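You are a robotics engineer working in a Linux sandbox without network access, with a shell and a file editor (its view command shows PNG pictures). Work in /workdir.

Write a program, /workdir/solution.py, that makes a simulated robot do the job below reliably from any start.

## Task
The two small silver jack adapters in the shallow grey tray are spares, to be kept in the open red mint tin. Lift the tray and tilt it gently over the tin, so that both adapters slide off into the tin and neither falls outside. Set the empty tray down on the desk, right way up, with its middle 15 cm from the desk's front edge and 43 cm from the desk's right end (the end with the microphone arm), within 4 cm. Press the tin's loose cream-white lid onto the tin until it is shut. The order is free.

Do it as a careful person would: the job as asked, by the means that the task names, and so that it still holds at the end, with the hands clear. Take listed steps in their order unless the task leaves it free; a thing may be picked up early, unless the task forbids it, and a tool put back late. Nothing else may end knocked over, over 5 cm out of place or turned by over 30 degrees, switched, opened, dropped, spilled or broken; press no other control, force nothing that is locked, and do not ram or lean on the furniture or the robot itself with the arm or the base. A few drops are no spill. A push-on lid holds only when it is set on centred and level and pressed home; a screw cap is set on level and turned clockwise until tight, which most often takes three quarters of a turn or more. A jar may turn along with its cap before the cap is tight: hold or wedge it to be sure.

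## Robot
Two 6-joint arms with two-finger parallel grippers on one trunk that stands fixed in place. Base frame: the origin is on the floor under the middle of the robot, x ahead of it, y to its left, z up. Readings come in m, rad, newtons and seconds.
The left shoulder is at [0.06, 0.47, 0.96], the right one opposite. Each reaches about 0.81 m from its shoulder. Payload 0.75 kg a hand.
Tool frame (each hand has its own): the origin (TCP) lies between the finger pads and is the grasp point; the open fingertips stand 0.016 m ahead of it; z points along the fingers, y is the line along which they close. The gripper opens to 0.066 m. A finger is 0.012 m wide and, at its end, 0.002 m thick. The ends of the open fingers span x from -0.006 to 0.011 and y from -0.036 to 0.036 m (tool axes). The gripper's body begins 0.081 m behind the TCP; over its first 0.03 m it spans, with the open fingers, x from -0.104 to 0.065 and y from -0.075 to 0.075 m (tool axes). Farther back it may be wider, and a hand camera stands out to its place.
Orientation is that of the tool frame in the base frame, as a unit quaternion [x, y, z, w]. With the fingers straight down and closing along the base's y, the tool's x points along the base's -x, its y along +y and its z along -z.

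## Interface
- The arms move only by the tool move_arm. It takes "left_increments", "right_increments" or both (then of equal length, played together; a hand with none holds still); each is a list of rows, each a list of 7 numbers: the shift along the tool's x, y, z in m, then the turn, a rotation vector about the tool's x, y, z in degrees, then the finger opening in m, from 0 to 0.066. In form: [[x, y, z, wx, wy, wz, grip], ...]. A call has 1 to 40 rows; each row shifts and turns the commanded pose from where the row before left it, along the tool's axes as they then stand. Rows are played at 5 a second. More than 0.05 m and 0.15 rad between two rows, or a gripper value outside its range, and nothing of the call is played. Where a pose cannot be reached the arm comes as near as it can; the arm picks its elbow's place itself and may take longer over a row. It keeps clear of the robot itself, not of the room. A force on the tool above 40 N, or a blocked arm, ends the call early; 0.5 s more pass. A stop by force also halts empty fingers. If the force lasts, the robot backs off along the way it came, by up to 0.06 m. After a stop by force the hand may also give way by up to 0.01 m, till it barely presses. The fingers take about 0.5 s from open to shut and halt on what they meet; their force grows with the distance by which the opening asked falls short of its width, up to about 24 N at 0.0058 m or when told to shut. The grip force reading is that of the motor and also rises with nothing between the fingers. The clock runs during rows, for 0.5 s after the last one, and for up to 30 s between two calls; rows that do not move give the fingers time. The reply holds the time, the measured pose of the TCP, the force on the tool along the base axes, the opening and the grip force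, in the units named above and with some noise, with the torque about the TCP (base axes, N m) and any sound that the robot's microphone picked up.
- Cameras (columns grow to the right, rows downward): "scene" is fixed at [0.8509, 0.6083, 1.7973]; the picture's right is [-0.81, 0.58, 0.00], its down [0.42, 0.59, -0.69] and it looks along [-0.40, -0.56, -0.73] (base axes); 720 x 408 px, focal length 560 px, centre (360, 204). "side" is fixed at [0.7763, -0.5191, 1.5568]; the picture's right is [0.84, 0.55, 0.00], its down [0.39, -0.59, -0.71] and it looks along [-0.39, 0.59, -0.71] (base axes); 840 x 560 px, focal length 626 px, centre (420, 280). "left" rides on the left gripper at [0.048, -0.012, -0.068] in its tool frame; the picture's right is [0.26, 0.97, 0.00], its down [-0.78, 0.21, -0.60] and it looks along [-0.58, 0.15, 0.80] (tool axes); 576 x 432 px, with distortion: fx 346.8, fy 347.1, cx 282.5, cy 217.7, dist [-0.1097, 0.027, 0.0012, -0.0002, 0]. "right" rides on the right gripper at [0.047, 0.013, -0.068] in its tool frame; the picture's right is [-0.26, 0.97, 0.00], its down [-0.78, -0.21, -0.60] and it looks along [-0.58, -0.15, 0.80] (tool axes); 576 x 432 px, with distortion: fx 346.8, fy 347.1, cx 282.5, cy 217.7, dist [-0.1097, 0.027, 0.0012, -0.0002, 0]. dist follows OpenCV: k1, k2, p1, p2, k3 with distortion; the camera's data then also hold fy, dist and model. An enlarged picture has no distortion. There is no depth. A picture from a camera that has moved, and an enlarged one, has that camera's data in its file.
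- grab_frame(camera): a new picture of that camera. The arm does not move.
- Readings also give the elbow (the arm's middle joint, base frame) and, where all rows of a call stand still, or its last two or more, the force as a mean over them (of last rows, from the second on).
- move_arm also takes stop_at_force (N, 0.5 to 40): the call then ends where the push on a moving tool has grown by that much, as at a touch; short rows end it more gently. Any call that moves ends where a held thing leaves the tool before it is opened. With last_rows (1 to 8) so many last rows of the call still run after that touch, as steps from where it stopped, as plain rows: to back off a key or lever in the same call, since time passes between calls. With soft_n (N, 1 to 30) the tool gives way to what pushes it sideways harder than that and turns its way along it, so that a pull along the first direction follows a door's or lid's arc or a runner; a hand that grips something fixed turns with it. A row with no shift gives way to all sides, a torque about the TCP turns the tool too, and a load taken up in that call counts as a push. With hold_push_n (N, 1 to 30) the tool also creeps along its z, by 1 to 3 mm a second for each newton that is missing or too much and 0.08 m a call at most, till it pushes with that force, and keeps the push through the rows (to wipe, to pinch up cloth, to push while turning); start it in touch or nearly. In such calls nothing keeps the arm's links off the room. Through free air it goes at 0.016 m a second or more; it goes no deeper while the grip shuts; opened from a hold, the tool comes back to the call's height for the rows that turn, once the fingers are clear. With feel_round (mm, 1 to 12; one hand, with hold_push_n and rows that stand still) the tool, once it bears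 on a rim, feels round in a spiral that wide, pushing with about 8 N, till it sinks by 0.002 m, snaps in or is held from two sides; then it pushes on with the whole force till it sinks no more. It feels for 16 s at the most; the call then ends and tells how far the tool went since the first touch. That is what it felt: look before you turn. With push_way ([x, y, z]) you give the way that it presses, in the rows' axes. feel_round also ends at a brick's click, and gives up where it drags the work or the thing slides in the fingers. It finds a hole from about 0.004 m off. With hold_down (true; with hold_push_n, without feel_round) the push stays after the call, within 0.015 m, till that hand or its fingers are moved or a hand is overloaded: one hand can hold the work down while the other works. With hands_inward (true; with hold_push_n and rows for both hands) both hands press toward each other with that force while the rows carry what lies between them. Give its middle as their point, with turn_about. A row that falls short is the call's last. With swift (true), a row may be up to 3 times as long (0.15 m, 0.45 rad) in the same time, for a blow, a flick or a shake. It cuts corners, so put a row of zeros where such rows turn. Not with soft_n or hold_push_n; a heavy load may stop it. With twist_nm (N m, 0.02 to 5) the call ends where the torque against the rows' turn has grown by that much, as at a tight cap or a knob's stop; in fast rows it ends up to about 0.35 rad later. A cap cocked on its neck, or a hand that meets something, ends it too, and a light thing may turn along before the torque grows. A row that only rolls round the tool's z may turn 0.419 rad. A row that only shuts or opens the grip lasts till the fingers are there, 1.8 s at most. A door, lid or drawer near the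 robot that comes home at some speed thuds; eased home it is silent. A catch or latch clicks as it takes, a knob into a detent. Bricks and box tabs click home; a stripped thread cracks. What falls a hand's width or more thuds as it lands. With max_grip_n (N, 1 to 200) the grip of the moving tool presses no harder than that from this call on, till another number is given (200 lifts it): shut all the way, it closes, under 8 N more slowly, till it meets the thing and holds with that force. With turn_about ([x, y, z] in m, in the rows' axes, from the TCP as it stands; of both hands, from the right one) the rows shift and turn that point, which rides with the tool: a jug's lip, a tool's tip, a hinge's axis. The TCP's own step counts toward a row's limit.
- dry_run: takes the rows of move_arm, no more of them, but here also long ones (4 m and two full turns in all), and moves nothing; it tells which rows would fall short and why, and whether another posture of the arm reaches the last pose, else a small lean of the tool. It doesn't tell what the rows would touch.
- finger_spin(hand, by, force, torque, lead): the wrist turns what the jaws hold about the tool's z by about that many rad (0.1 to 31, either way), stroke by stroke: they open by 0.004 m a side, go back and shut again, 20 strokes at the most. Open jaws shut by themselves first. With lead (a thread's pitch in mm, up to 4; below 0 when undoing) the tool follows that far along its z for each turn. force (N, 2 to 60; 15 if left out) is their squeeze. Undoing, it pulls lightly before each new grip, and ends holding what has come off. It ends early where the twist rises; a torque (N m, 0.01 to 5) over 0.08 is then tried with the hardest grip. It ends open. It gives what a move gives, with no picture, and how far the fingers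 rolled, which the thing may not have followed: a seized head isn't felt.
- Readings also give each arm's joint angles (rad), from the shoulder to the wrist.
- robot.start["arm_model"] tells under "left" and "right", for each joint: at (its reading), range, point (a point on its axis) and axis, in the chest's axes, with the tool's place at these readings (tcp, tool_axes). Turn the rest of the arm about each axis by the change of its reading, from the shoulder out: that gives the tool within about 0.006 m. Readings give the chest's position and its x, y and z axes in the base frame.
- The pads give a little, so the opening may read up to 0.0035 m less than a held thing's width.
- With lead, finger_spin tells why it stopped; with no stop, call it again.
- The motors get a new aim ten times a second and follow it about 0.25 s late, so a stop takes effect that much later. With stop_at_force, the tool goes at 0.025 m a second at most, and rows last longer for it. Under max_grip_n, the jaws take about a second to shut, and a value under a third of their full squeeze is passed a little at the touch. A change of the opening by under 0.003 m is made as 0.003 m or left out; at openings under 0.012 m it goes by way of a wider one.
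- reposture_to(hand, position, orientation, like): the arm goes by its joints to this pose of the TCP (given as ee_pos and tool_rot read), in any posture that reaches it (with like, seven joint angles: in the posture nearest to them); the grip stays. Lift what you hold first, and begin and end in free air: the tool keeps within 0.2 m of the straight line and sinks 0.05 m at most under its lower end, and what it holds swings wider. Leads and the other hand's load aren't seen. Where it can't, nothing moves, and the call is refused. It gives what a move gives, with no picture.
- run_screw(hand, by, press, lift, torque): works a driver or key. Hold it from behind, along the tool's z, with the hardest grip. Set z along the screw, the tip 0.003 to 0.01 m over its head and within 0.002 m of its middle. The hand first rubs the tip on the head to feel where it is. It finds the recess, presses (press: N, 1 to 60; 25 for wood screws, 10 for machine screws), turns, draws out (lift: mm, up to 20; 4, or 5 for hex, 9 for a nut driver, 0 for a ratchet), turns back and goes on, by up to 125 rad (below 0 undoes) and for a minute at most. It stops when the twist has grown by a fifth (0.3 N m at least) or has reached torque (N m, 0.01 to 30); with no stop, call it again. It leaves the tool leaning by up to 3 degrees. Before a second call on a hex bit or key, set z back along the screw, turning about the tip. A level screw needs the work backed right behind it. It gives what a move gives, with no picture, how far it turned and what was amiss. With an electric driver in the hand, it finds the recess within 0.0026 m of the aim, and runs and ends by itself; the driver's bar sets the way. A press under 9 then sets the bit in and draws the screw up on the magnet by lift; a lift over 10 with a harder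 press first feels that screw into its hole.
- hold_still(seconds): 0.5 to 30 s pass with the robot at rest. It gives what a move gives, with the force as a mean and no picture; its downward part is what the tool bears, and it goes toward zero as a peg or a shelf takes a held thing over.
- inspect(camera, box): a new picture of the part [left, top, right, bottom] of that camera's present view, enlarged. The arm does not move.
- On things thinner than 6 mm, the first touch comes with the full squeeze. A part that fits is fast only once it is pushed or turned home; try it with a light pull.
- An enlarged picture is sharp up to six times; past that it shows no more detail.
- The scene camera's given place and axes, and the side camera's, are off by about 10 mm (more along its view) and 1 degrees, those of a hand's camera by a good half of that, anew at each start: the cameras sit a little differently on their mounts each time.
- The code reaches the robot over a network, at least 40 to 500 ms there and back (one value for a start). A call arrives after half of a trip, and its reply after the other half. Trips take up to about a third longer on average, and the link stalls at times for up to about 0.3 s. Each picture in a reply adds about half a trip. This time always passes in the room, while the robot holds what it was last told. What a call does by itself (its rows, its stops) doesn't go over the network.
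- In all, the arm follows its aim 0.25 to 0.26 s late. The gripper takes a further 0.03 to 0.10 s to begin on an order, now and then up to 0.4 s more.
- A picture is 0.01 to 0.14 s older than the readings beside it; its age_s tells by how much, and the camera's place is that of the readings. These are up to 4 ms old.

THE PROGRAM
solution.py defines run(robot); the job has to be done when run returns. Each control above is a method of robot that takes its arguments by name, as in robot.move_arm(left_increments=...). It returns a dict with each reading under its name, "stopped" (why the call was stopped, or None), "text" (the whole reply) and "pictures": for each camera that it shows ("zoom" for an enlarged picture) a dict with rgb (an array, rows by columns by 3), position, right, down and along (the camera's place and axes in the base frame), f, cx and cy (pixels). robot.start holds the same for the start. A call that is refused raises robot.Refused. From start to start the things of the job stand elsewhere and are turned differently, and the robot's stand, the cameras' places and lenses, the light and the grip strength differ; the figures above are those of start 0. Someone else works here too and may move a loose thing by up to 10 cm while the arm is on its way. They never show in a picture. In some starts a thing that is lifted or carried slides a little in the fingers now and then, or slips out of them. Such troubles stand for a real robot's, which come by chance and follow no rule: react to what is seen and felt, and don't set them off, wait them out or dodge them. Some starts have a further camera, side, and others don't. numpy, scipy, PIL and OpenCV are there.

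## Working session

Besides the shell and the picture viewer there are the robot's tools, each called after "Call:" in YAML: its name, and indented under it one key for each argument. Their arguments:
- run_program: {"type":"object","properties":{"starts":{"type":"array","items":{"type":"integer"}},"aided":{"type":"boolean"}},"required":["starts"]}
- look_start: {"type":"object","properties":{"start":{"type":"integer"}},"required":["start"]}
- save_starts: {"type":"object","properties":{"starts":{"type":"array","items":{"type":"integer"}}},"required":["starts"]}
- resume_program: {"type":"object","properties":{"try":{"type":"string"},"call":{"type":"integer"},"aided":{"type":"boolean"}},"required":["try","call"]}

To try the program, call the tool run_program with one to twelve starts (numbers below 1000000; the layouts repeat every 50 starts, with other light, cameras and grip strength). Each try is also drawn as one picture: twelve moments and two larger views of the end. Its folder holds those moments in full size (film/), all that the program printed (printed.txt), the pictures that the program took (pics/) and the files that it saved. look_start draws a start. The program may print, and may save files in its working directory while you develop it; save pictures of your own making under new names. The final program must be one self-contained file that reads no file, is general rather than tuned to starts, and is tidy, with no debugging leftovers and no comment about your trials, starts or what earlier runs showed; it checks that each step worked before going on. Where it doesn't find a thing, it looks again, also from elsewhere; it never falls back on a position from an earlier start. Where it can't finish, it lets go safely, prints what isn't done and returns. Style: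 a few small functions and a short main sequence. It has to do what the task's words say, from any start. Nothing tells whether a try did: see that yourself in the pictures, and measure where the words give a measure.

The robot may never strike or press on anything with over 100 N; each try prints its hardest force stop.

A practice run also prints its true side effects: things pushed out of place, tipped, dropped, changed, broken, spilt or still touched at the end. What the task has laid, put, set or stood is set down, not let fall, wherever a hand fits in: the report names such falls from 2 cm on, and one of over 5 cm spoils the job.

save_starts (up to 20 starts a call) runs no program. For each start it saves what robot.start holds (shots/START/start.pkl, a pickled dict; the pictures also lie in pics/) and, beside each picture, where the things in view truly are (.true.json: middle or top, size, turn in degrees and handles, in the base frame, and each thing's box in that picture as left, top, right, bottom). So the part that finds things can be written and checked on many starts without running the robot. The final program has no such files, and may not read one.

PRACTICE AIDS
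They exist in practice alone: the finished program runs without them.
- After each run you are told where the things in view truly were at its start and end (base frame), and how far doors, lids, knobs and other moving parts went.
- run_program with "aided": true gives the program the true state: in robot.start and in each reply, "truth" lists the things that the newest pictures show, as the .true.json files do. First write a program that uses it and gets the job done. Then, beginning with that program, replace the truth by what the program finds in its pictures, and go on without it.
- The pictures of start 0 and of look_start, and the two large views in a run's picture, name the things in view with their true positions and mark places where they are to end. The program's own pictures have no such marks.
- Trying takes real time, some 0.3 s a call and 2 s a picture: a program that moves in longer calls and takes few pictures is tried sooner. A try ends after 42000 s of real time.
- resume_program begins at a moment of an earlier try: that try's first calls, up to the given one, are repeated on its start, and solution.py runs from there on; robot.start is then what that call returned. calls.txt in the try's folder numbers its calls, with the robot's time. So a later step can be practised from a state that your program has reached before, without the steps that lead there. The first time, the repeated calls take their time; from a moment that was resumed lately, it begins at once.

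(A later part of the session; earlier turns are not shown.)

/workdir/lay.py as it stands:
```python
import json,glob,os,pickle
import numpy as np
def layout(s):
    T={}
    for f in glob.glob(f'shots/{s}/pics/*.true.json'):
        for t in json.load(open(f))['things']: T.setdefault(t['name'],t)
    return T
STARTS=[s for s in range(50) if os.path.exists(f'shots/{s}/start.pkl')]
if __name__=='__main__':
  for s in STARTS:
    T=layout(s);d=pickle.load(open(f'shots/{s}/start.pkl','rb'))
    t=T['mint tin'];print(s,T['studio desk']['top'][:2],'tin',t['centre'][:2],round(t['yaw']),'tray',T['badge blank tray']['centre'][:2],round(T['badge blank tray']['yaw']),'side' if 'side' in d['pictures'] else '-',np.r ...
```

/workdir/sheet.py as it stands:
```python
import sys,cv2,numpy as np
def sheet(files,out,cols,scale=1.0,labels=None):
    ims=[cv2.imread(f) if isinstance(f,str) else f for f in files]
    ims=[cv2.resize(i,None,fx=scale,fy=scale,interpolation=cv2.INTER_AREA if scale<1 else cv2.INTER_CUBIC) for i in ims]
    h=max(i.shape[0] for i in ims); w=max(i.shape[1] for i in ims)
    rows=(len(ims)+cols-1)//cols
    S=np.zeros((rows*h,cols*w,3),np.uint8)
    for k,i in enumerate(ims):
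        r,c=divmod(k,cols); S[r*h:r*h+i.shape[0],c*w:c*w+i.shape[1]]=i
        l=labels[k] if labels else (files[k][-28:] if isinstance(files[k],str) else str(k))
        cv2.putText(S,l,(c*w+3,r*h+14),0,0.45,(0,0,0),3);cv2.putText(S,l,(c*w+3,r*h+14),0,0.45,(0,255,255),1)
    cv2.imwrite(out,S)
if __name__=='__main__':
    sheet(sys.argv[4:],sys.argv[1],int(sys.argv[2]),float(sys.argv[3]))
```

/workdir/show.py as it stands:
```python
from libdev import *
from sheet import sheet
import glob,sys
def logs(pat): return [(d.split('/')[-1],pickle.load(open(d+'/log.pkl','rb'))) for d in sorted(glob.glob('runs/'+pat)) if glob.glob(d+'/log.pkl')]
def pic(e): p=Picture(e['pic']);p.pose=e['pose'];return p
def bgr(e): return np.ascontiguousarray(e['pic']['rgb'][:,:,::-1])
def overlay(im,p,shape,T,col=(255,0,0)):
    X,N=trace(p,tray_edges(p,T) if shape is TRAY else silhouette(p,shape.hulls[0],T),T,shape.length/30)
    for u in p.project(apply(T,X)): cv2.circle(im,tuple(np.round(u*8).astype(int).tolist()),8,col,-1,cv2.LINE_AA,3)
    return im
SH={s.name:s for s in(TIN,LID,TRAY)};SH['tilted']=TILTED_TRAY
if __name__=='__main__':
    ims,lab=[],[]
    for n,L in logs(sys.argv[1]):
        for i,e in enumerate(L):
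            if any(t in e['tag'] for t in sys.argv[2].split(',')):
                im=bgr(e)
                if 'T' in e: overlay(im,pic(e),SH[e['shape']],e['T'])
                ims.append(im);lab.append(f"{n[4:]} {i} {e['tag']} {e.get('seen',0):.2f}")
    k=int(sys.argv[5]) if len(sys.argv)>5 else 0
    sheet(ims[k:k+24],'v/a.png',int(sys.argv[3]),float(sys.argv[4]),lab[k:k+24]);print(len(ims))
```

```bash
cd /workdir; cat src/e_job.py; cat src/log.py src/dev.py 2>/dev/null
```

```text
# ---------------------------------------------------------------- the job

TRAY_GOAL = shift(0.15, 0.425)  # from the desk's front right corner
TRAY_TURN = turn('z', 65)  # how the tray is turned at its goal
WORK = turn('z', 85)  # how the tin is turned while it is filled and shut
ON_TIN = shift(z=TIN.height)
POUR_GRASP = pinch(-(TRAY.length - TRAY_WALL) / 2, 0, TRAY_FLOOR + 0.012, -90, -25)
TILTS = (65, 70, 78, 86, 93, 100, 107, 114, 120)
LEANS = (10, 20, 30, 40, 50)
WALLS = (0, 90, 180, 270)


def end_grasp(z, flip, lean, skew=0):
    """A grasp across the tin or its lid, near one end so that the camera sees past it."""
    return turn('z', flip) @ pinch(-0.02, 0, z, skew, lean)


def wall_grasp(shape, thickness, z, wall, flip, lean):
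    """A pinch of the middle of the wall that lies at the heading wall."""
    across = shape.width if wall % 180 else shape.length
    return turn('z', wall) @ pinch((across - thickness) / 2, 0, z, flip, lean)


def tipped(angle):
    """The tray tilted toward its lip, the wall at +y: the lip at y = 0, the lowest edge at z = 0."""
    tray = turn('x', -angle)
    low = apply(tray, TRAY.hulls[0])[:, 2].min()
    lip = apply(tray, (0, TRAY.width / 2 - TRAY_WALL, TRAY.height))
    return shift(0, -lip[1], -low) @ tray


def pouring(angle, along=0.0):
    """The tray's pose in the tin's frame, with the point along its lip over the opening."""
    gap = np.interp(angle, (65, 86), (0.032, 0.015))
    return shift(-along, -0.011, TIN.height + gap) @ tipped(angle)


def pour_way(tray, tin, angle):
    """The tray's way from the desk to above the tin; it is tilted by the angle while still low."""
    lip = tray @ inv(tipped(0))
    return [*(LIFT @ lip @ tipped(a) for a in (0, angle / 2, angle)),
            shift(z=0.1) @ lip @ tipped(angle), tin @ pouring(angle)]


class Job(Handler):
    """The steps of the job. Each raises Trouble unless it worked, and may then be tried again."""

    def __init__(self, robot):
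        super().__init__(robot)
        self.corner = self.home = self.tray_from_afar = None
        self.marks, self.poured, self.push = [], False, 28

    def survey(self):
        """Calibrate the hands' cameras; find the tray, the desk's corner, the lid and the tin."""
        for side, spots in (('right', (0.19, 0.23, 0.15)), ('left', (0.29, 0.25, 0.33))):
            self.arms[side].calibrate(hand(x, -0.21 * SIGN[side], 1.08, -20, 5) for x in spots)
        self.search(self.arms['right'], TRAY, shift(0.45, -0.13, DESK) @ TRAY_TURN, 0.25)
        self.measure_desk()
        self.examine(self.arms['right'], TRAY)
        self.front = shift(*self.tray_goal()[:3, 3]) @ shift(-0.15, 0.115)
        front, arm = self.front[0, 3], self.use('left')
        self.search(arm, LID, shift(front + 0.1, 0.15, DESK), 0.2)
        self.search(arm, TIN, shift(front + 0.18, 0.05, DESK), 0.25)
        self.examine(arm, LID)

    def measure_desk(self):
        """See the tray, what lies in it and the desk's corner, all from one place."""
        arm, near = self.use('right'), self.at['tray']
        front, end = near[:2, 3] - (0.16, 0.54) if self.corner is None else self.corner[:2, 3]
        arm.opening = 0
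        for back, aside in ((0, 0), (0.03, 0.05), (-0.02, -0.04)):
            x, y = 0.1 - back, end + 0.3 + aside
            ahead = 0.44 * np.tan(np.arctan2(front - x, 0.44) + np.radians(26))
            arm.move(arm.aimed((x, y, DESK + 0.44), (x + ahead, y, DESK)), rest=3)
            with suppress(Trouble):
                T = facing(find(arm, TRAY, near, 0.14), TRAY_TURN)
                corner = level(inv(T) @ desk_corner(arm.look(), T))
                self.marks = adapter_marks(arm.look(TRAY, T, 0.005), T)
                self.note(TRAY, T, near)
                self.corner, self.tray_from_afar = self.at['tray'] @ corner, self.at['tray']
                return
        raise Trouble('the tray and the edges of the desk are not seen together')

    def tray_goal(self):
        """The tray's goal. A small gap between its far and its close view is the far view's error."""
        goal = (self.corner @ TRAY_GOAL)[:3, 3]
        if apart(self.at['tray'], self.tray_from_afar) < 0.045:
            goal = goal + (self.at['tray'] - self.tray_from_afar)[:3, 3]
        return facing(shift(*goal[:2], DESK) @ TRAY_TURN, self.at['tray'])

    def tray_plans(self):
        """The short walls are best to hold, since the adapters cannot roll against them."""
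        goal = self.tray_goal()
        for lean, wall, flip in product((20, 35, 50), WALLS, (90, -90)):
            grasp = wall_grasp(TRAY, TRAY_WALL, TRAY_FLOOR + 0.012, wall, flip, lean)
            yield Plan('right', grasp, TRAY_WALL, [LIFT @ goal, goal], lean + wall % 180)

    def place_tray(self):
        """Shift the tray until it is seen at its goal."""
        for _ in range(4):
            if self.at['tray'] is not self.tray_from_afar:
                self.measure_desk()
            if (apart(self.at['tray'], self.corner @ TRAY_GOAL) < 0.02
                    and (self.poured or abs(heading(self.at['tray']) - heading(TRAY_TURN)) < 12)):
                return
            self.carry(TRAY, self.tray_plans, 0.01)
        raise Trouble('the tray does not get to its goal')

    def bother(self, tin):
        """How hard it is to fill and shut the tin at a pose: 0 at best, inf if it cannot be done."""
        tin = facing(tin, WORK)
        lid = ON_TIN @ tin @ end_grasp(0.011, 180, 30)
        crowding = max(0.17 - apart(tin, self.at['tray']), 0.115 - apart(tin, self.at['lid']), 0)
        if abs(heading(tin) - heading(WORK)) > 12 or tin[0, 3] < 0.4 or crowding > 0.035:
            return np.inf
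        return (600 * crowding + self.strain('left', LIFT @ lid, lid)
                + self.strain('right', *(tin @ pouring(a) @ POUR_GRASP for a in TILTS[1::4])))

    def tin_plans(self):
        ys = sorted(np.arange(-0.1, 0.07, 0.01), key=abs)
        spots = [shift(x, y, DESK) @ WORK for x in (0.43, 0.455) for y in ys]
        bother, work = min(((self.bother(T), T) for T in spots), key=lambda pair: pair[0])
        for skew, lean, side, goal in product((0, 12, -12), LEANS, SIGN, (work, work @ turn('z', 180))):
            way, cost = [LIFT @ goal, goal], lean + 2 * abs(skew) + bother
            for flip in (0, 180):
                yield Plan(side, end_grasp(0.052, flip, lean, skew), TIN.width, way, cost)
            for wall, flip in product(WALLS, (90 + skew, -90 + skew)):
                yield Plan(side, wall_grasp(TIN, TIN_WALL, 0.062, wall, flip, lean), TIN_WALL, way, cost + 40)

    def ready_tin(self):
        """Bring the tin to where both arms reach it well."""
        for _ in range(4):
            if self.bother(self.at['tin']) < 25:
                self.examine(self.use('left'), TIN)
                if self.bother(self.at['tin']) < 25:
                    return
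            _, start = self.carry(TIN, self.tin_plans)
            if self.home is None:
                self.home = start
        raise Trouble('the tin does not get to a good place')

    def pour_plans(self):
        tray, tin = self.at['tray'], facing(self.at['tin'], WORK)
        return [Plan('right', POUR_GRASP, TRAY_WALL, pour_way(tray, tin, TILTS[0]))]

    def pour(self):
        """Tilt the tray over the tin, set it down again and see that it is empty."""
        if not self.poured:
            self.place_tray()
            self.ready_tin()
            _, tray = self.take(TRAY, self.pour_plans)
            self.tilt_tray(tray, np.mean(self.marks or [0]))
        self.measure_desk()
        if self.marks:
            self.poured = False
            raise Trouble('an adapter has stayed in the tray')

    def tilt_tray(self, home, along):
        """Tilt the held tray step by step, steered by what the left camera sees of tray and tin."""
        eye, arm = self.arms['left'], self.arms['right']
        place, grasp = facing(self.at['tin'], WORK), POUR_GRASP
        eye.move(eye.aimed(apply(place, (0.27, 0.07, 0.27)), apply(place, (0, 0, 0.17))), rest=2)
        tin, span = find(eye, TIN, place, 0.05), 0.03
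        place = shift(z=home[2, 3] - DESK) @ place
        arm.lift()
        arm.move(*(T @ grasp for T in pour_way(home, place, TILTS[0])[1:]), speed=0.08)
        for angle in TILTS:
            goal = place @ pouring(angle, along) @ grasp
            arm.nudge(goal, speed=0.05 if angle < 80 else 0.025)
            arm.settle(goal, within=0.003)
            arm.move(rest=2 if angle < TILTS[-1] else 8)
            probe(eye, angle)
            tin = sight(eye, TIN, tin, 0.45, 0.01)
            tray = inv(tin) @ sight(eye, TILTED_TRAY, tin @ inv(place) @ arm.pose @ inv(grasp), 0.3, span)
            place, span = shift(*(arm.pose - place @ tray @ grasp)[:3, 3]) @ place, 0.015
            grasp = inv(place @ tray) @ arm.pose
        self.poured = True
        way = [shift(z=0.02) @ place @ pouring(TILTS[-1], along), *pour_way(home, shift(z=0.02) @ place, 90)[::-1]]
        arm.move(*(T @ grasp for T in way), speed=0.08)
        arm.put(home @ grasp)

    def lid_plans(self):
        above = ON_TIN @ shift(z=0.018) @ self.at['tin']
        risen = shift(z=(above - self.at['lid'])[2, 3]) @ self.at['lid']
        for lean, flip in product(LEANS, (0, 180)):
            goal = facing(above, WORK) @ turn('z', 180 + flip)
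            yield Plan('left', end_grasp(0.011, flip, lean), LID.width, [risen, goal], lean)

    def shut_tin(self):
        """Set the lid on the tin, press it home and try it by lifting the tin by it."""
        if self.at['lid'][2, 3] < DESK + 0.03:
            self.ready_tin()
        plan, T = self.take(LID, self.lid_plans)
        arm, sunk = self.arms['left'], shift(z=(T - self.at['lid'])[2, 3])
        arm.lift()
        grasp = inv(sight(arm, LID, arm.pose @ inv(plan.grasp), 0.3, 0.008)) @ arm.pose
        arm.move(*(sunk @ P @ grasp for P in plan.way), speed=0.08, rest=2)
        tin, span = arm.pose @ inv(grasp) @ shift(z=-0.088), 0.025
        for _ in range(4):
            grasp = inv(sight(arm, LID, arm.pose @ inv(grasp), 0.3, 0.006)) @ arm.pose
            tin, span = sight(arm, TIN, tin, 0.3, span), 0.008
            miss = inv(tin) @ arm.pose @ inv(grasp)
            if norm(miss[:2, 3]) < 0.0012 and abs(heading(miss)) < 1.5:
                break
            arm.settle(tin @ shift(z=0.086) @ grasp, 0.001, 0.004)
            arm.move(rest=1)
        lid = arm.put(tin @ ON_TIN @ grasp) @ inv(grasp)
        self.at['tin'] = facing(shift(z=DESK - tin[2, 3]) @ level(tin), self.at['tin'])
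        self.at['lid'] = ON_TIN @ self.at['tin']
        arm.set_fingers(0)
        top = shift(*lid[:3, 3]) @ pinch(0, 0, LID.height + 0.011, -55, 25)
        arm.touch_down(top)
        arm.press(self.push)
        self.push = 36
        arm.settle(LIFT @ top, 0.005, 0.008)
        self.try_lid()

    def try_lid(self):
        """A shut lid lifts the tin, which then keeps its place in the hand's picture."""
        arm = self.arms['left']
        plan, T = self.take(LID, lambda: (plan._replace(way=[]) for plan in self.lid_plans()))
        red = arm.look().colour(redness) > 0.3
        arm.lift()
        lifted = arm.look().colour(redness) > 0.3
        print('iou', (red & lifted).sum(), (red | lifted).sum())
        arm.put(T @ plan.grasp)
        if (red & lifted).sum() < 0.8 * (red | lifted).sum():
            raise Trouble('the lid does not hold')

    def return_plans(self):
        for short, angle in product((0, 0.012, 0.024, 0.034), (0, 10, -10, 20, -20)):
            goal = shift(-short) @ self.home @ turn('z', angle) @ ON_TIN
            for lean, side, flip in product(LEANS, SIGN, (0, 180)):
                cost = lean + 2000 * short + 3 * abs(angle)
                yield Plan(side, end_grasp(-0.002, flip, lean), LID.width, [LIFT @ goal, goal], cost)

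    def return_tin(self):
        """Put the shut tin back where it stood, or as near to that as an arm reaches."""
        if self.home is not None:
            arm, _ = self.carry(LID, self.return_plans)
            T = self.examine(arm, LID)
            if apart(T, self.home) > 0.04 or abs(heading(inv(self.home) @ T)) > 25:
                raise Trouble('the tin is not back in its place')

    def attempt(self, step, tries=4):
        """Do a step; after trouble, let go safely and try it anew."""
        for _ in range(tries):
            try:
                step()
                return True
            except Trouble as trouble:
                print(f'Trouble: {trouble}.')
                self.clear()
        return False

    def clear(self):
        """Free both hands and take them off the desk."""
        for arm in self.arms.values():
            for action in (arm.let_go, lambda: self.park(arm)):
                with suppress(Trouble):
                    action()


def run(robot):
    job = Job(robot)
    steps = [(job.survey, 'finding the things'),
             (job.pour, 'pouring the adapters into the tin'),
             (job.place_tray, 'setting the tray down at its goal'),
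             (job.shut_tin, 'shutting the tin'),
             (job.return_tin, 'putting the tin back')]
    while steps and job.attempt(steps[0][0]):
        steps.pop(0)
    job.clear()
    print('Not done: ' + ', '.join(name for _, name in steps) + '.' if steps else 'The job is done.')

import sys,traceback,time
_fit,_marks,_run,_corner,_refine=fit,adapter_marks,run,desk_corner,refine
OUT=open('trace.txt','w')
def say(*a): print(TRUTH.get('call'),*a,file=OUT,flush=True)
def mm(v): return ','.join('%.0f'%(x*1000) for x in v)
def show(T): return mm(T[:3,3])+'/'+','.join('%.0f'%a for a in Rotation.from_matrix(T[:3,:3]).as_euler('xyz',degrees=True))
def fit(picture,shape,guess,span=0.02,turns=(0,),sway=0.08):
    T,q=_fit(picture,shape,guess,span,turns,sway)
    f=sys._getframe(2);tag=f.f_code.co_name if f.f_code.co_name!='find' else f.f_back.f_code.co_name
    name='tilted' if shape is TILTED_TRAY else shape.name
    keep(tag,picture,T=T,shape=name,seen=q,guess=guess,span=span,turns=turns,sway=sway,call=TRUTH['call'])
    try: t=true(shape.name);e='E %s/%.0f'%(mm(apply(T,(0,0,shape.height/2))-apply(t,(0,0,shape.height/2))),heading(inv(facing(t,T))@T))
    except Exception: e=''
    say('#%d'%(len(LOG)-1),tag,name,'%.2f'%q,show(T),'G',mm((T-guess)[:3,3]),e)
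    return T,q
def refine(picture,image,edges_at,T,spacing,leeway,*a):
    T,q=_refine(picture,image,edges_at,T,spacing,leeway,*a)
    if spacing==0.001: keep('cal',picture,seen=q,tool=T);say('#%d'%(len(LOG)-1),'cal %.2f'%q)
    return T,q
def probe(eye,angle):
    t=eye.robot.grab_frame(camera='left').get('truth')
    if not t: return
    g=lambda n:[x for x in t if x['name']==n]
    if not(g('mint tin') and g('badge blank tray')): return
    tin=facing(true('tin',t),WORK);tr_=g('badge blank tray')[0];th=tr_['tilt'];c=apply(inv(tin),tr_['centre']);R=turn('x',-th)
    lip=c+apply(R,(0,.0475,.007));low=c[2]+min(apply(R,(0,.05,.007))[2],apply(R,(0,.05,-.007))[2])-.07
    say('POUR',angle,th,'tin',mm(tin[:2,3]),'lip',mm(lip[:2]),'gap',mm([low]),'ad',[mm(apply(inv(tin),x['centre'])) for x in g('jack adapter')])
def adapter_marks(picture,tray):
    m=_marks(picture,tray);keep('marks',picture,T=tray,shape='tray',seen=len(m));say('#%d'%(len(LOG)-1),'marks',len(m),mm([np.mean(m)]) if m else '');return m
def desk_corner(picture,tray):
    keep('desk',picture,T=tray,shape='tray');return _corner(picture,tray)
def wrap(cls,name,after=None):
    f=getattr(cls,name)
    def g(s,*a,**k):
        try: r=f(s,*a,**k)
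        except Trouble as t: say(name,'TROUBLE',t);raise
        if after: after(s,r,*a,**k)
        return r
    setattr(cls,name,g)
def state():
    return [(n,mm(true(n)[:3,3]),round(heading(true(n)))) for n in('tin','lid') if NAMES[n] in TRUTH['all']]
wrap(Arm,'touch_down',lambda s,r,goal:say('touch',s.side,mm((s.pose-goal)[:3,3]),round(s.reading[s.side+'_contact_force'][2])))
wrap(Arm,'grip',lambda s,r,w:say('grip',s.side,s.width))
wrap(Arm,'press',lambda s,r,f:say('press',f,s.reading['stopped']))
MOV=open('moves.txt','w')
def mv(s,r,*a,**k):
    f=sys._getframe(2);n=f.f_code.co_name+'<'+f.f_back.f_code.co_name+'<'+f.f_back.f_back.f_code.co_name
    print(TRUTH['call'],s.side[0],n,'pose',','.join('%.1f'%(x*1000) for x in s.pose[:3,3]),'cmd-pose',mm((s.command-s.pose)[:3,3]),'F',np.round(s.reading[s.side+'_contact_force']).astype(int).tolist(),'q',np.degrees(s.reading[s.side+'_joint angles']).round().astype(int).tolist(),'lag',s.lag.round(1).tolist(),'w',s.width,file=MOV,flush=True)
wrap(Arm,'move',mv)
wrap(Job,'take',lambda s,r,shape,p:say('took',shape.name,r[0].side,'lean %.0f'%(180-tilt(r[0].grasp)),'to',show(r[0].way[-1]) if r[0].way else ''))
wrap(Job,'measure_desk',lambda s,r:say('DESK',show(s.corner),'tray rel',show(inv(s.corner)@s.at['tray']),'true',mm(true('tray')[:2,3]-np.array(TRUTH['all']['studio desk']['top'][:2])+[.18,.71]) if 'studio desk' in TRUTH['all'] else ''))
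wrap(Job,'attempt',lambda s,r,step:say('==== STEP',step.__name__,r,state()))
def run(robot):
    try: _run(Spy(robot))
    finally: dump()


# ---- dev
import pickle
np.set_printoptions(precision=4,suppress=True,linewidth=200)
LOG=[];TRUTH={}
def show(T): return 'mm %s deg %s'%((T[:3,3]*1000).round(1),Rotation.from_matrix(T[:3,:3]).as_euler('xyz',degrees=True).round(1))
NAMES={'tin':'mint tin','lid':'mint tin lid','tray':'badge blank tray'}
def true(n,truth=None):
    t=[t for t in (truth or TRUTH['all'].values()) if t['name']==NAMES.get(n,n)][0]
    return shift(*(np.array(t['centre'])-[0,0,t['size'][2]/2]))@turn('z',t['yaw'])
class Spy:
    def __init__(s,robot):
        s.robot=robot;s.start=robot.start;s.Refused=robot.Refused;TRUTH['all']={};s.note(robot.start);s.n=0
    def note(s,r):
        for t in r.get('truth') or []: TRUTH['all'][t['name']]=t
        if r.get('truth'): TRUTH['last']=r['truth']
        for k,p in (r.get('pictures') or {}).items(): TRUTH['pic']=p
        TRUTH['time']=r.get('time_s')
        for line in r.get('text','').split('\n'):
            if 'say' in globals() and any(w in line.lower() for w in ('click','thud','sound','heard','slip')): say('SOUND',line[:200])
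    def __getattr__(s,k):
        f=getattr(s.robot,k)
        def g(**a):
            r=f(**a);s.note(r);s.n+=1;TRUTH['call']=s.n;return r
        return g
def keep(tag,picture,**k): LOG.append(dict(tag=tag,pic=TRUTH['pic'],pose=picture.pose,truth=dict(TRUTH['all']),last=TRUTH.get('last'),**k))
def dump(): pickle.dump(LOG,open('log.pkl','wb'))
def tr(robot,names=('mint tin','mint tin lid'),cam='scene'):
    t=robot.grab_frame(camera=cam)['truth']
    print('TRUTH',[(x['name'][-4:],x['centre'],x['yaw'],x['tilt']) for x in t if x['name'] in names]);return t
```

```bash
cd /workdir; cat t22.py; echo ------; cat t23.py; echo ------; cat pick.py; echo -----; python3 lay.py; ls runs; ls runs/028* | head -40
```

```text
from show import *
ims=[];lab=[]
for n,L in logs('0[12]*'):
    if n<'015': continue
    for i,e in enumerate(L):
        if not(e['tag']=='marks' or (e['tag']=='examine' and e['shape']=='tray')) or not e.get('last'): continue
        ad=[x for x in e['last'] if x['name']=='jack adapter']
        p=pic(e);T=e['T'];tt=facing(true('tray',e['truth'].values()),T)
        xs,ys=np.arange(-0.06,0.06,0.001),np.arange(-0.046,0.046,0.001)
        im=np.nan_to_num(overhead(p,darkness,T@shift(z=.008),xs,ys))
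        l=cv2.morphologyEx(im,cv2.MORPH_TOPHAT,np.ones((7,1)));m=xs[np.nonzero(l>.15)[0]]
        d=np.abs(im-np.median(im,0));d=cv2.morphologyEx(d,cv2.MORPH_CLOSE,np.ones((7,7)));m2=xs[np.nonzero(d>.2)[0]]
        f=lambda m:'%4d mean %3.0f mid %3.0f'%(len(m),m.mean()*1000,np.percentile(m,[2,98]).mean()*1000) if len(m) else '   0'
        print(n[1:],i,e['tag'][:2],[(apply(inv(tt),x['centre'])[:2]*1000).round().astype(int).tolist() for x in ad if apart(shift(*x['centre']),tt)<.08],f(m),'|',f(m2))
        ims.append(cv2.resize(np.hstack([np.clip(np.exp(-im)-40,0,255),(l>.15)*255,(d>.2)*255]).astype(np.uint8),None,fx=2,fy=2)[:,:,None].repeat(3,2));lab.append(n[2:]+' %d'%i)
sheet(ims[-12:],'v/a.png',3,.8,lab[-12:])
------
from lib import *
import glob,json,re
for d in sorted(glob.glob('runs/0[1-9]*_start*')):
    if not glob.glob(d+'/moves.txt'): continue
    f=sorted(glob.glob(d+'/pics/*_left.png'),key=lambda x:int(re.findall(r'(\d+)_left',x)[0]))
    for a,b in zip(f,f[1:]):
        n=[int(re.findall(r'(\d+)_left',x)[0]) for x in(a,b)]
        if n[1]-n[0]>6: continue
        A,B=[cv2.GaussianBlur(cv2.imread(x)[:,:,::-1].astype(np.float32),(0,0),.7) for x in(a,b)]
        ra,rb=[redness(*cv2.split(x))>.3 for x in(A,B)]
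        if ra.sum()<12000: continue
        q=np.abs(np.log((A[...,0]+10)/(B[...,0]+10)))
        print(d[5:],n,ra.sum(),'iou %.2f'%((ra&rb).sum()/(ra|rb).sum()),'area %.2f'%(rb.sum()/ra.sum()),'same',[round(float((q[ra]<t).mean()),2) for t in(.1,.2,.3)],'light %.2f'%(B[...,0][rb].sum()/A[...,0][ra].sum()))
------
from show import *
L=logs(sys.argv[1])[0][1];ims=[];lab=[]
for i in map(int,sys.argv[2].split(',')):
    e=L[i];im=bgr(e)
    if 'T' in e: overlay(im,pic(e),SH[e['shape']],e['T'])
    ims.append(im);lab.append(f"{i} {e['tag']} {e.get('seen',0):.2f}")
sheet(ims,'v/a.png',int(sys.argv[3]),float(sys.argv[4]),lab)
-----
0 [0.52, -0.01] tin [0.623, 0.044] 93 tray [0.5, -0.18] -90 side [0.27 0.1  1.13] [ 0.26 -0.12  1.13]
1 [0.52, 0.04] tin [0.579, 0.003] 19 tray [0.5, -0.13] -90 side [0.26 0.12 1.16] [ 0.26 -0.13  1.13]
2 [0.42, -0.01] tin [0.509, 0.019] 78 tray [0.4, -0.18] -90 side [0.28 0.08 1.12] [ 0.26 -0.13  1.13]
3 [0.47, 0.04] tin [0.351, 0.049] 151 tray [0.45, -0.13] -90 side [0.27 0.11 1.13] [ 0.27 -0.11  1.13]
4 [0.42, -0.01] tin [0.514, 0.035] 129 tray [0.4, -0.18] -90 side [0.28 0.06 1.12] [ 0.26 -0.12  1.13]
5 [0.52, -0.01] tin [0.564, -0.014] 71 tray [0.5, -0.18] -90 side [0.27 0.1  1.13] [ 0.31 -0.17  1.13]
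6 [0.47, -0.01] tin [0.587, -0.015] 37 tray [0.45, -0.18] -90 side [0.27 0.1  1.13] [ 0.31 -0.18  1.13]
7 [0.42, 0.04] tin [0.519, 0.095] 56 tray [0.4, -0.13] -90 side [0.27 0.11 1.13] [ 0.28 -0.09  1.13]
8 [0.42, 0.04] tin [0.53, 0.101] 176 tray [0.4, -0.13] -90 side [0.27 0.11 1.13] [ 0.28 -0.09  1.13]
9 [0.52, -0.01] tin [0.574, 0.057] 99 tray [0.5, -0.18] -90 side [0.28 0.09 1.13] [ 0.26 -0.13  1.13]
10 [0.42, 0.04] tin [0.321, 0.052] 168 tray [0.4, -0.13] -90 side [0.28 0.09 1.13] [ 0.26 -0.13  1.13]
11 [0.47, 0.04] tin [0.356, 0.04] 73 tray [0.45, -0.13] -90 side [0.28 0.09 1.15] [ 0.26 -0.13  1.13]
12 [0.47, 0.09] tin [0.467, 0.052] -28 tray [0.45, -0.08] -90 side [0.27 0.1  1.13] [ 0.26 -0.13  1.13]
13 [0.52, 0.04] tin [0.54, 0.013] 37 tray [0.5, -0.13] -90 side [0.26 0.12 1.13] [ 0.26 -0.13  1.13]
14 [0.47, 0.04] tin [0.557, 0.056] -96 tray [0.45, -0.13] -90 side [0.26 0.12 1.13] [ 0.26 -0.13  1.13]
15 [0.47, 0.09] tin [0.55, -0.004] -3 tray [0.45, -0.08] -90 side [0.26 0.13 1.13] [ 0.26 -0.12  1.13]
16 [0.42, 0.04] tin [0.359, 0.052] 101 tray [0.4, -0.13] -90 side [0.26 0.13 1.13] [ 0.27 -0.12  1.13]
17 [0.47, -0.01] tin [0.551, 0.077] 103 tray [0.45, -0.18] -90 side [0.28 0.09 1.13] [ 0.31 -0.18  1.13]
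18 [0.52, 0.04] tin [0.422, 0.06] 8 tray [0.5, -0.13] -90 side [0.28 0.09 1.13] [ 0.26 -0.12  1.13]
19 [0.47, 0.04] tin [0.354, 0.059] 120 tray [0.45, -0.13] -90 side [0.26 0.13 1.13] [ 0.31 -0.17  1.13]
20 [0.42, 0.09] tin [0.358, 0.068] -51 tray [0.4, -0.08] -90 side [0.26 0.12 1.13] [ 0.27 -0.11  1.13]
21 [0.47, 0.04] tin [0.562, -0.034] -47 tray [0.45, -0.13] -90 side [0.28 0.09 1.13] [ 0.31 -0.17  1.13]
22 [0.42, 0.04] tin [0.494, 0.075] -135 tray [0.4, -0.13] -90 side [0.26 0.12 1.13] [ 0.31 -0.17  1.13]
23 [0.47, 0.04] tin [0.533, 0.118] 74 tray [0.45, -0.13] -90 side [0.3  0.18 1.13] [ 0.27 -0.12  1.15]
24 [0.47, 0.04] tin [0.517, 0.072] 12 tray [0.45, -0.13] -90 side [0.31 0.17 1.13] [ 0.26 -0.13  1.13]
25 [0.52, -0.01] tin [0.598, 0.013] 69 tray [0.5, -0.18] -90 side [0.28 0.06 1.13] [ 0.31 -0.18  1.13]
26 [0.47, 0.04] tin [0.365, 0.042] -153 tray [0.45, -0.13] -90 side [0.27 0.12 1.13] [ 0.27 -0.12  1.13]
27 [0.47, 0.04] tin [0.532, 0.067] 98 tray [0.45, -0.13] -90 side [0.27 0.1  1.13] [ 0.27 -0.1   1.13]
28 [0.52, 0.04] tin [0.595, 0.12] -8 tray [0.5, -0.13] -90 side [0.26 0.13 1.13] [ 0.27 -0.11  1.13]
29 [0.47, -0.01] tin [0.534, -0.026] -110 tray [0.45, -0.18] -90 side [0.4  0.47 1.12] [ 0.3  -0.18  1.13]
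30 [0.42, 0.04] tin [0.47, 0.031] -11 tray [0.4, -0.13] -90 side [0.27 0.1  1.13] [ 0.27 -0.11  1.13]
31 [0.52, -0.01] tin [0.582, 0.093] -54 tray [0.5, -0.18] -90 side [0.27 0.1  1.13] [ 0.26 -0.13  1.13]
32 [0.52, 0.04] tin [0.406, 0.085] 125 tray [0.5, -0.13] -90 side [0.27 0.1  1.13] [ 0.27 -0.11  1.13]
33 [0.47, 0.09] tin [0.404, 0.107] -16 tray [0.45, -0.08] -90 side [0.29 0.2  1.13] [ 0.28 -0.08  1.13]
35 [0.52, -0.01] tin [0.412, 0.052] -95 tray [0.5, -0.18] -90 side [0.27 0.11 1.13] [ 0.3  -0.19  1.13]
36 [0.52, 0.09] tin [0.565, 0.072] -153 tray [0.5, -0.08] -90 side [0.26 0.13 1.13] [ 0.28 -0.08  1.13]
37 [0.47, 0.09] tin [0.521, 0.104] -87 tray [0.45, -0.08] -90 side [0.31 0.17 1.13] [ 0.28 -0.07  1.12]
38 [0.42, 0.04] tin [0.547, 0.079] -82 tray [0.4, -0.13] -90 side [0.27 0.1  1.13] [ 0.26 -0.12  1.13]
39 [0.42, 0.04] tin [0.392, 0.032] 87 tray [0.4, -0.13] -90 side [0.28 0.09 1.13] [ 0.26 -0.13  1.13]
003_start0
004_start13
004_start18
004_start5
005_start1
005_start5
006_start39
007_start39
008_start39
009_start39
010_start0
010_start12
010_start2
010_start20
010_start29
010_start7
011_start0
011_start20
011_start33
011_start9
012_start39
013_start39
014_start3
015_start3
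016_start3
017_start0
017_start18
017_start3
018_start3
019_start0
019_start12
019_start18
019_start20
019_start36
019_start6
020_start18
021_start18
022_start18
023_start20
024_start18
025_start18
026_start18
027_start18
028_start0
028_start18
028_start20
029_start18
runs/028_start0:
calls.txt
film
film.png
log.pkl
moves.txt
pics
printed.txt
solution.py
trace.txt

runs/028_start18:
calls.txt
film
film.png
log.pkl
moves.txt
pics
printed.txt
solution.py
trace.txt

runs/028_start20:
calls.txt
film
film.png
log.pkl
moves.txt
pics
printed.txt
solution.py
trace.txt
```

```bash
cd /workdir; for s in lid tin tray; do echo $s; cat runs/0{17,18,19,2}*/trace.txt | grep -E "(examine|search|measure_desk|tilt_tray) $s " | awk '{print $3,$5}' | sort | awk '{a[$1]=a[$1]" "$2} END{for(k in a) print k, a[k]}'; done; cat runs/028_start20/trace.txt | cut -c1-170
```

```text
lid
examine  0.69 0.69 0.89 0.91 0.92 0.92 0.92 0.94 0.94 0.94 0.95 0.95 0.95 0.96 0.96 0.96 0.96 0.97 0.97 0.97 0.97 0.97 0.99 0.99 0.99 0.99 0.99 1.00
search  0.95 0.95 0.98 0.99 1.00 1.00 1.00 1.00 1.00
tin
tilt_tray  0.55 0.57 0.57 0.57 0.58 0.61 0.63 0.63 0.65 0.70 0.71 0.74 0.75 0.75 0.76 0.76 0.77 0.78 0.79 0.79 0.79 0.80 0.87 0.89 0.90 0.92 0.92 0.93 0.93 0.93 0.94 0.94 0.95 0.97 0.97 0.98 0.98
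examine  0.30 0.33 0.33 0.71 0.77 0.82 0.84 0.85 0.85 0.86 0.86 0.86 0.87 0.87 0.89 0.89 0.90 0.91 0.91 0.91 0.91 0.92 0.92 0.92 0.93 0.93 0.94 0.96 0.96 0.97 0.98 0.99
search  0.35 0.36 0.36 0.37 0.37 0.38 0.39 0.41 0.41 0.85 0.86 0.87 0.88 0.92 0.96 0.96 0.97 0.98
tray
examine  0.09 0.09 0.59 0.60 0.63 0.64 0.66 0.68 0.69 0.72 0.72 0.74 0.74 0.74 0.74 0.75 0.75 0.77 0.77 0.78 0.78 0.80 0.83 0.84
measure_desk  0.59 0.64 0.69 0.71 0.71 0.71 0.71 0.71 0.73 0.73 0.73 0.73 0.73 0.74 0.74 0.74 0.75 0.76 0.76 0.76 0.76 0.76
search  0.32 0.35 0.37 0.37 0.37 0.39 0.79 0.80 0.83 0.84 0.84 0.84 0.85 0.85 0.85
2 #0 cal 0.98
4 #1 cal 0.97
7 #2 search tray 0.85 412,-111,792/0,4,90 G 0,-0,-8 E 12,-31,-8/-0
11 #3 measure_desk tray 0.73 415,-108,762/-1,5,88 G 20,12,-38 E 15,-28,-38/-2
13 #5 marks 528 -7
13 DESK 241,-645,800/0,0,-1 tray rel 164,540,0/0,0,89 true 160,540
16 #6 examine tray 0.64 402,-92,785/2,3,91 G -1,-5,-15 E 2,-11,-15/1
21 #7 search lid 1.00 404,198,789/-0,-0,89 G 8,-0,-11 E 3,-2,-11/-1
24 #8 search tin 0.98 363,67,788/0,-0,128 G 13,1,-12 E 6,-1,-12/-1
27 #9 examine lid 0.94 403,199,795/-0,-0,90 G 6,-2,-5 E 3,-1,-5/-0
27 ==== STEP survey True [('tin', '358,68,800', -51), ('lid', '400,200,800', -90)]
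31 #10 measure_desk tray 0.73 406,-117,773/1,3,89 G 13,5,-27 E 6,-37,-27/-1
33 #12 marks 517 -3
33 DESK 237,-648,800/0,0,-1 tray rel 160,534,0/0,0,90 true 160,540
36 #13 examine tray 0.59 406,-84,778/-0,4,90 G 4,3,-22 E 6,-4,-22/-0
38 #14 take tray 0.42 397,-86,797/0,3,91 G -9,-1,19 E -3,-5,-3/1
46 touch right 1,0,-3 8
47 grip right 0.0027
47 took tray right lean 20 to 395,-193,800/0,0,65
57 touch right 1,2,0 2
63 #15 measure_desk tray 0.76 407,-221,771/-2,6,63 G 18,14,-29 E 11,-31,-29/-2
65 #17 marks 599 -7
65 DESK 232,-635,800/0,0,-2 tray rel 160,420,0/0,0,65 true 156,431
69 #18 examine tin 0.92 361,64,795/-0,0,-51 G -8,3,-5 E 4,-4,-5/-0
71 #19 take tin 0.90 362,66,795/-0,1,-51 G 0,1,-0 E 4,-3,-5/-0
74 grip left 0.0492
74 took tin left lean 20 to 430,-0,800/0,0,-95
84 touch left 0,-1,0 10
90 #20 examine tin 0.91 435,0,794/1,-0,-96 G -10,9,-6 E 5,-4,-6/-1
94 #21 examine tray 0.66 397,-199,784/1,4,66 G -7,-2,-16 E 1,-10,-16/1
96 #22 take tray 0.33 386,-197,780/1,4,67 G -11,3,-4 E -10,-7,-20/2
101 touch right -0,2,13 8
102 grip right 0.0024
102 took tray right lean 25 to 485,-5,941/-55,0,84
105 #23 tilt_tray tin 0.87 433,-6,797/0,-1,-95 G -2,9,-3 E 3,-10,-3/-0
112 POUR 55 49 tin 430,4 lip 12,-6 gap 16 ad ['-3,-12,97', '29,-18,102']
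113 #24 tilt_tray tin 0.65 433,-7,796/-0,0,85 G 0,-1,-1 E 3,-11,-4/-0
114 #25 tilt_tray tilted 0.83 480,8,926/-49,-0,85 G -3,13,-10 E 1,-4,1/1
118 POUR 55 54 tin 430,4 lip -0,-10 gap 25 ad ['-16,-17,106', '16,-22,111']
119 #26 tilt_tray tin 0.80 433,-9,795/-0,1,84 G 0,-2,-1 E 3,-12,-5/-1
120 #27 tilt_tray tilted 0.78 483,-20,927/-56,1,84 G 1,-16,-9 E 4,-20,-9/-0
123 POUR 68 66 tin 430,4 lip 17,-3 gap 22 ad ['1,-9,103', '33,-13,109']
124 #28 tilt_tray tin 0.63 433,-6,797/-1,1,85 G -0,3,3 E 3,-10,-3/-0
125 #29 tilt_tray tilted 0.75 468,9,938/-65,1,85 G -5,8,2 E 2,-8,0/-0
128 POUR 78 76 tin 430,4 lip 6,-8 gap 6 ad ['-10,-14,85', '22,-16,91']
129 #30 tilt_tray tin 0.61 433,-6,797/-1,-1,85 G 0,0,-0 E 3,-10,-3/-0
130 #31 tilt_tray tilted 0.78 465,-4,922/-76,1,84 G -1,-2,-10 E 3,-11,-1/0
133 POUR 86 86 tin 430,4 lip 5,-9 gap 9 ad ['-11,-14,86', '21,-15,93']
134 #32 tilt_tray tin 0.63 433,-5,797/-1,-2,85 G 0,1,0 E 3,-10,-3/0
135 #33 tilt_tray tilted 0.85 459,-5,926/-86,-0,85 G -1,-1,-4 E 3,-11,-2/0
138 POUR 93 93 tin 430,5 lip 2,-9 gap 8 ad ['-13,-15,85', '-4,5,8']
139 #34 tilt_tray tin 0.58 433,-6,796/-0,0,85 G -0,-0,-1 E 3,-10,-4/-0
140 #35 tilt_tray tilted 0.86 454,-7,926/-93,-1,86 G -1,-6,-2 E 3,-12,-3/-0
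143 POUR 100 100 tin 430,5 lip 2,-9 gap 10 ad ['-13,-14,87', '-4,5,8']
144 #36 tilt_tray tin 0.57 433,-6,796/-0,0,85 G 0,-0,-0 E 3,-11,-4/0
145 #37 tilt_tray tilted 0.90 448,-6,926/-100,-2,87 G -1,-6,-5 E 3,-12,-4/1
148 POUR 107 106 tin 430,5 lip 0,-9 gap 6 ad ['-15,-14,84', '-4,5,8']
149 #38 tilt_tray tin 0.57 433,-5,796/-0,-0,85 G -0,0,-0 E 3,-11,-4/0
150 #39 tilt_tray tilted 0.83 441,-2,927/-107,0,87 G -2,-2,-2 E 1,-7,-1/0
153 POUR 114 113 tin 427,5 lip 2,-11 gap 7 ad ['3,15,8', '-5,3,8']
154 #40 tilt_tray tin 0.57 430,-5,796/-1,-2,84 G -4,1,0 E 2,-11,-4/-0
155 #41 tilt_tray tilted 0.94 433,1,931/-113,-1,88 G 1,1,-1 E 1,-6,2/0
158 POUR 120 120 tin 427,5 lip 2,-12 gap 8 ad ['3,15,8', '-5,3,8']
159 #42 tilt_tray tin 0.55 430,-6,796/-1,-1,84 G 0,-1,-0 E 2,-11,-4/-0
160 #43 tilt_tray tilted 0.96 429,1,929/-120,0,88 G 3,-1,-3 E 1,-7,0/0
167 touch right 1,1,16 9
174 #44 measure_desk tray 0.64 407,-225,775/-2,6,62 G 13,1,-25 E 11,-31,-25/-2
176 #46 marks 0 
176 DESK 229,-634,800/0,0,-2 tray rel 160,416,0/0,0,64 true 156,427
176 ==== STEP pour True [('tin', '427,5,800', -96), ('lid', '400,200,800', -90)]
176 ==== STEP place_tray True [('tin', '427,5,800', -96), ('lid', '400,200,800', -90)]
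180 #47 examine tin 0.93 432,0,794/1,-0,-97 G -7,6,-6 E 4,-5,-6/-1
183 #48 examine lid 0.92 403,199,795/-0,-0,90 G 6,-3,-5 E 3,-1,-5/-0
185 #49 take lid 0.92 401,196,795/-0,1,90 G -2,-2,0 E 1,-3,-5/-0
192 touch left -0,-2,2 6
193 grip left 0.0519
193 took lid left lean 20 to 432,0,888/0,0,83
196 #50 shut_tin lid 0.64 399,196,824/0,-1,90 G 0,1,-2 E 1,-5,-5/0
198 #51 shut_tin lid 0.60 432,2,883/-0,-3,84 G -0,-0,-2 E 1,-6,-5/-0
199 #52 shut_tin tin 0.49 427,-1,796/-0,1,84 G -4,-2,-1 E 0,-5,-4/-0
202 #53 shut_tin lid 0.61 427,1,880/0,1,84 G 0,0,-0 E 0,-6,-4/-0
203 #54 shut_tin tin 0.38 428,-0,796/-0,0,84 G 0,0,0 E 1,-5,-4/-0
207 SOUND heard: snap
210 touch left 0,-1,-1 10
225 touch left 1,-2,1 8
232 press 28 None
237 #55 examine lid 0.91 425,4,866/0,0,-97 G 4,-1,-4 E 1,-2,-4/-0
239 #56 take lid 0.95 424,2,865/0,-1,-97 G -1,-3,-1 E -0,-4,-5/-0
242 grip left 0.0519
242 took lid left lean 20 to 
254 touch left 0,-2,-0 6
257 ==== STEP shut_tin True [('tin', '424,4,800', -97), ('lid', '424,4,870', -97)]
260 #57 examine lid 0.89 425,2,866/0,0,-97 G 3,-2,-4 E 1,-2,-4/0
262 #58 take lid 0.96 425,-0,865/0,-1,-97 G -1,-3,-1 E 1,-4,-5/0
265 grip left 0.0519
265 took lid left lean 20 to 361,64,870/0,0,-51
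277 touch left 1,-2,-2 6
283 #59 examine lid 0.97 362,61,864/-0,-1,-52 G 4,-6,-6 E 3,-3,-6/-0
283 ==== STEP return_tin True [('tin', '359,65,800', -52), ('lid', '359,65,870', -52)]
```

```bash
cd /workdir; python3 pick.py 028_start20 20,47,23,42 2 0.9; cat show.py
```

```text
from libdev import *
from sheet import sheet
import glob,sys
def logs(pat): return [(d.split('/')[-1],pickle.load(open(d+'/log.pkl','rb'))) for d in sorted(glob.glob('runs/'+pat)) if glob.glob(d+'/log.pkl')]
def pic(e): p=Picture(e['pic']);p.pose=e['pose'];return p
def bgr(e): return np.ascontiguousarray(e['pic']['rgb'][:,:,::-1])
def overlay(im,p,shape,T,col=(255,0,0)):
    X,N=trace(p,tray_edges(p,T) if shape is TRAY else silhouette(p,shape.hulls[0],T),T,shape.length/30)
    for u in p.project(apply(T,X)): cv2.circle(im,tuple(np.round(u*8).astype(int).tolist()),8,col,-1,cv2.LINE_AA,3)
    return im
SH={s.name:s for s in(TIN,LID,TRAY)};SH['tilted']=TILTED_TRAY
if __name__=='__main__':
    ims,lab=[],[]
    for n,L in logs(sys.argv[1]):
        for i,e in enumerate(L):
            if any(t in e['tag'] for t in sys.argv[2].split(',')):
                im=bgr(e)
                if 'T' in e: overlay(im,pic(e),SH[e['shape']],e['T'])
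                ims.append(im);lab.append(f"{n[4:]} {i} {e['tag']} {e.get('seen',0):.2f}")
    k=int(sys.argv[5]) if len(sys.argv)>5 else 0
    sheet(ims[k:k+24],'v/a.png',int(sys.argv[3]),float(sys.argv[4]),lab[k:k+24]);print(len(ims))
```

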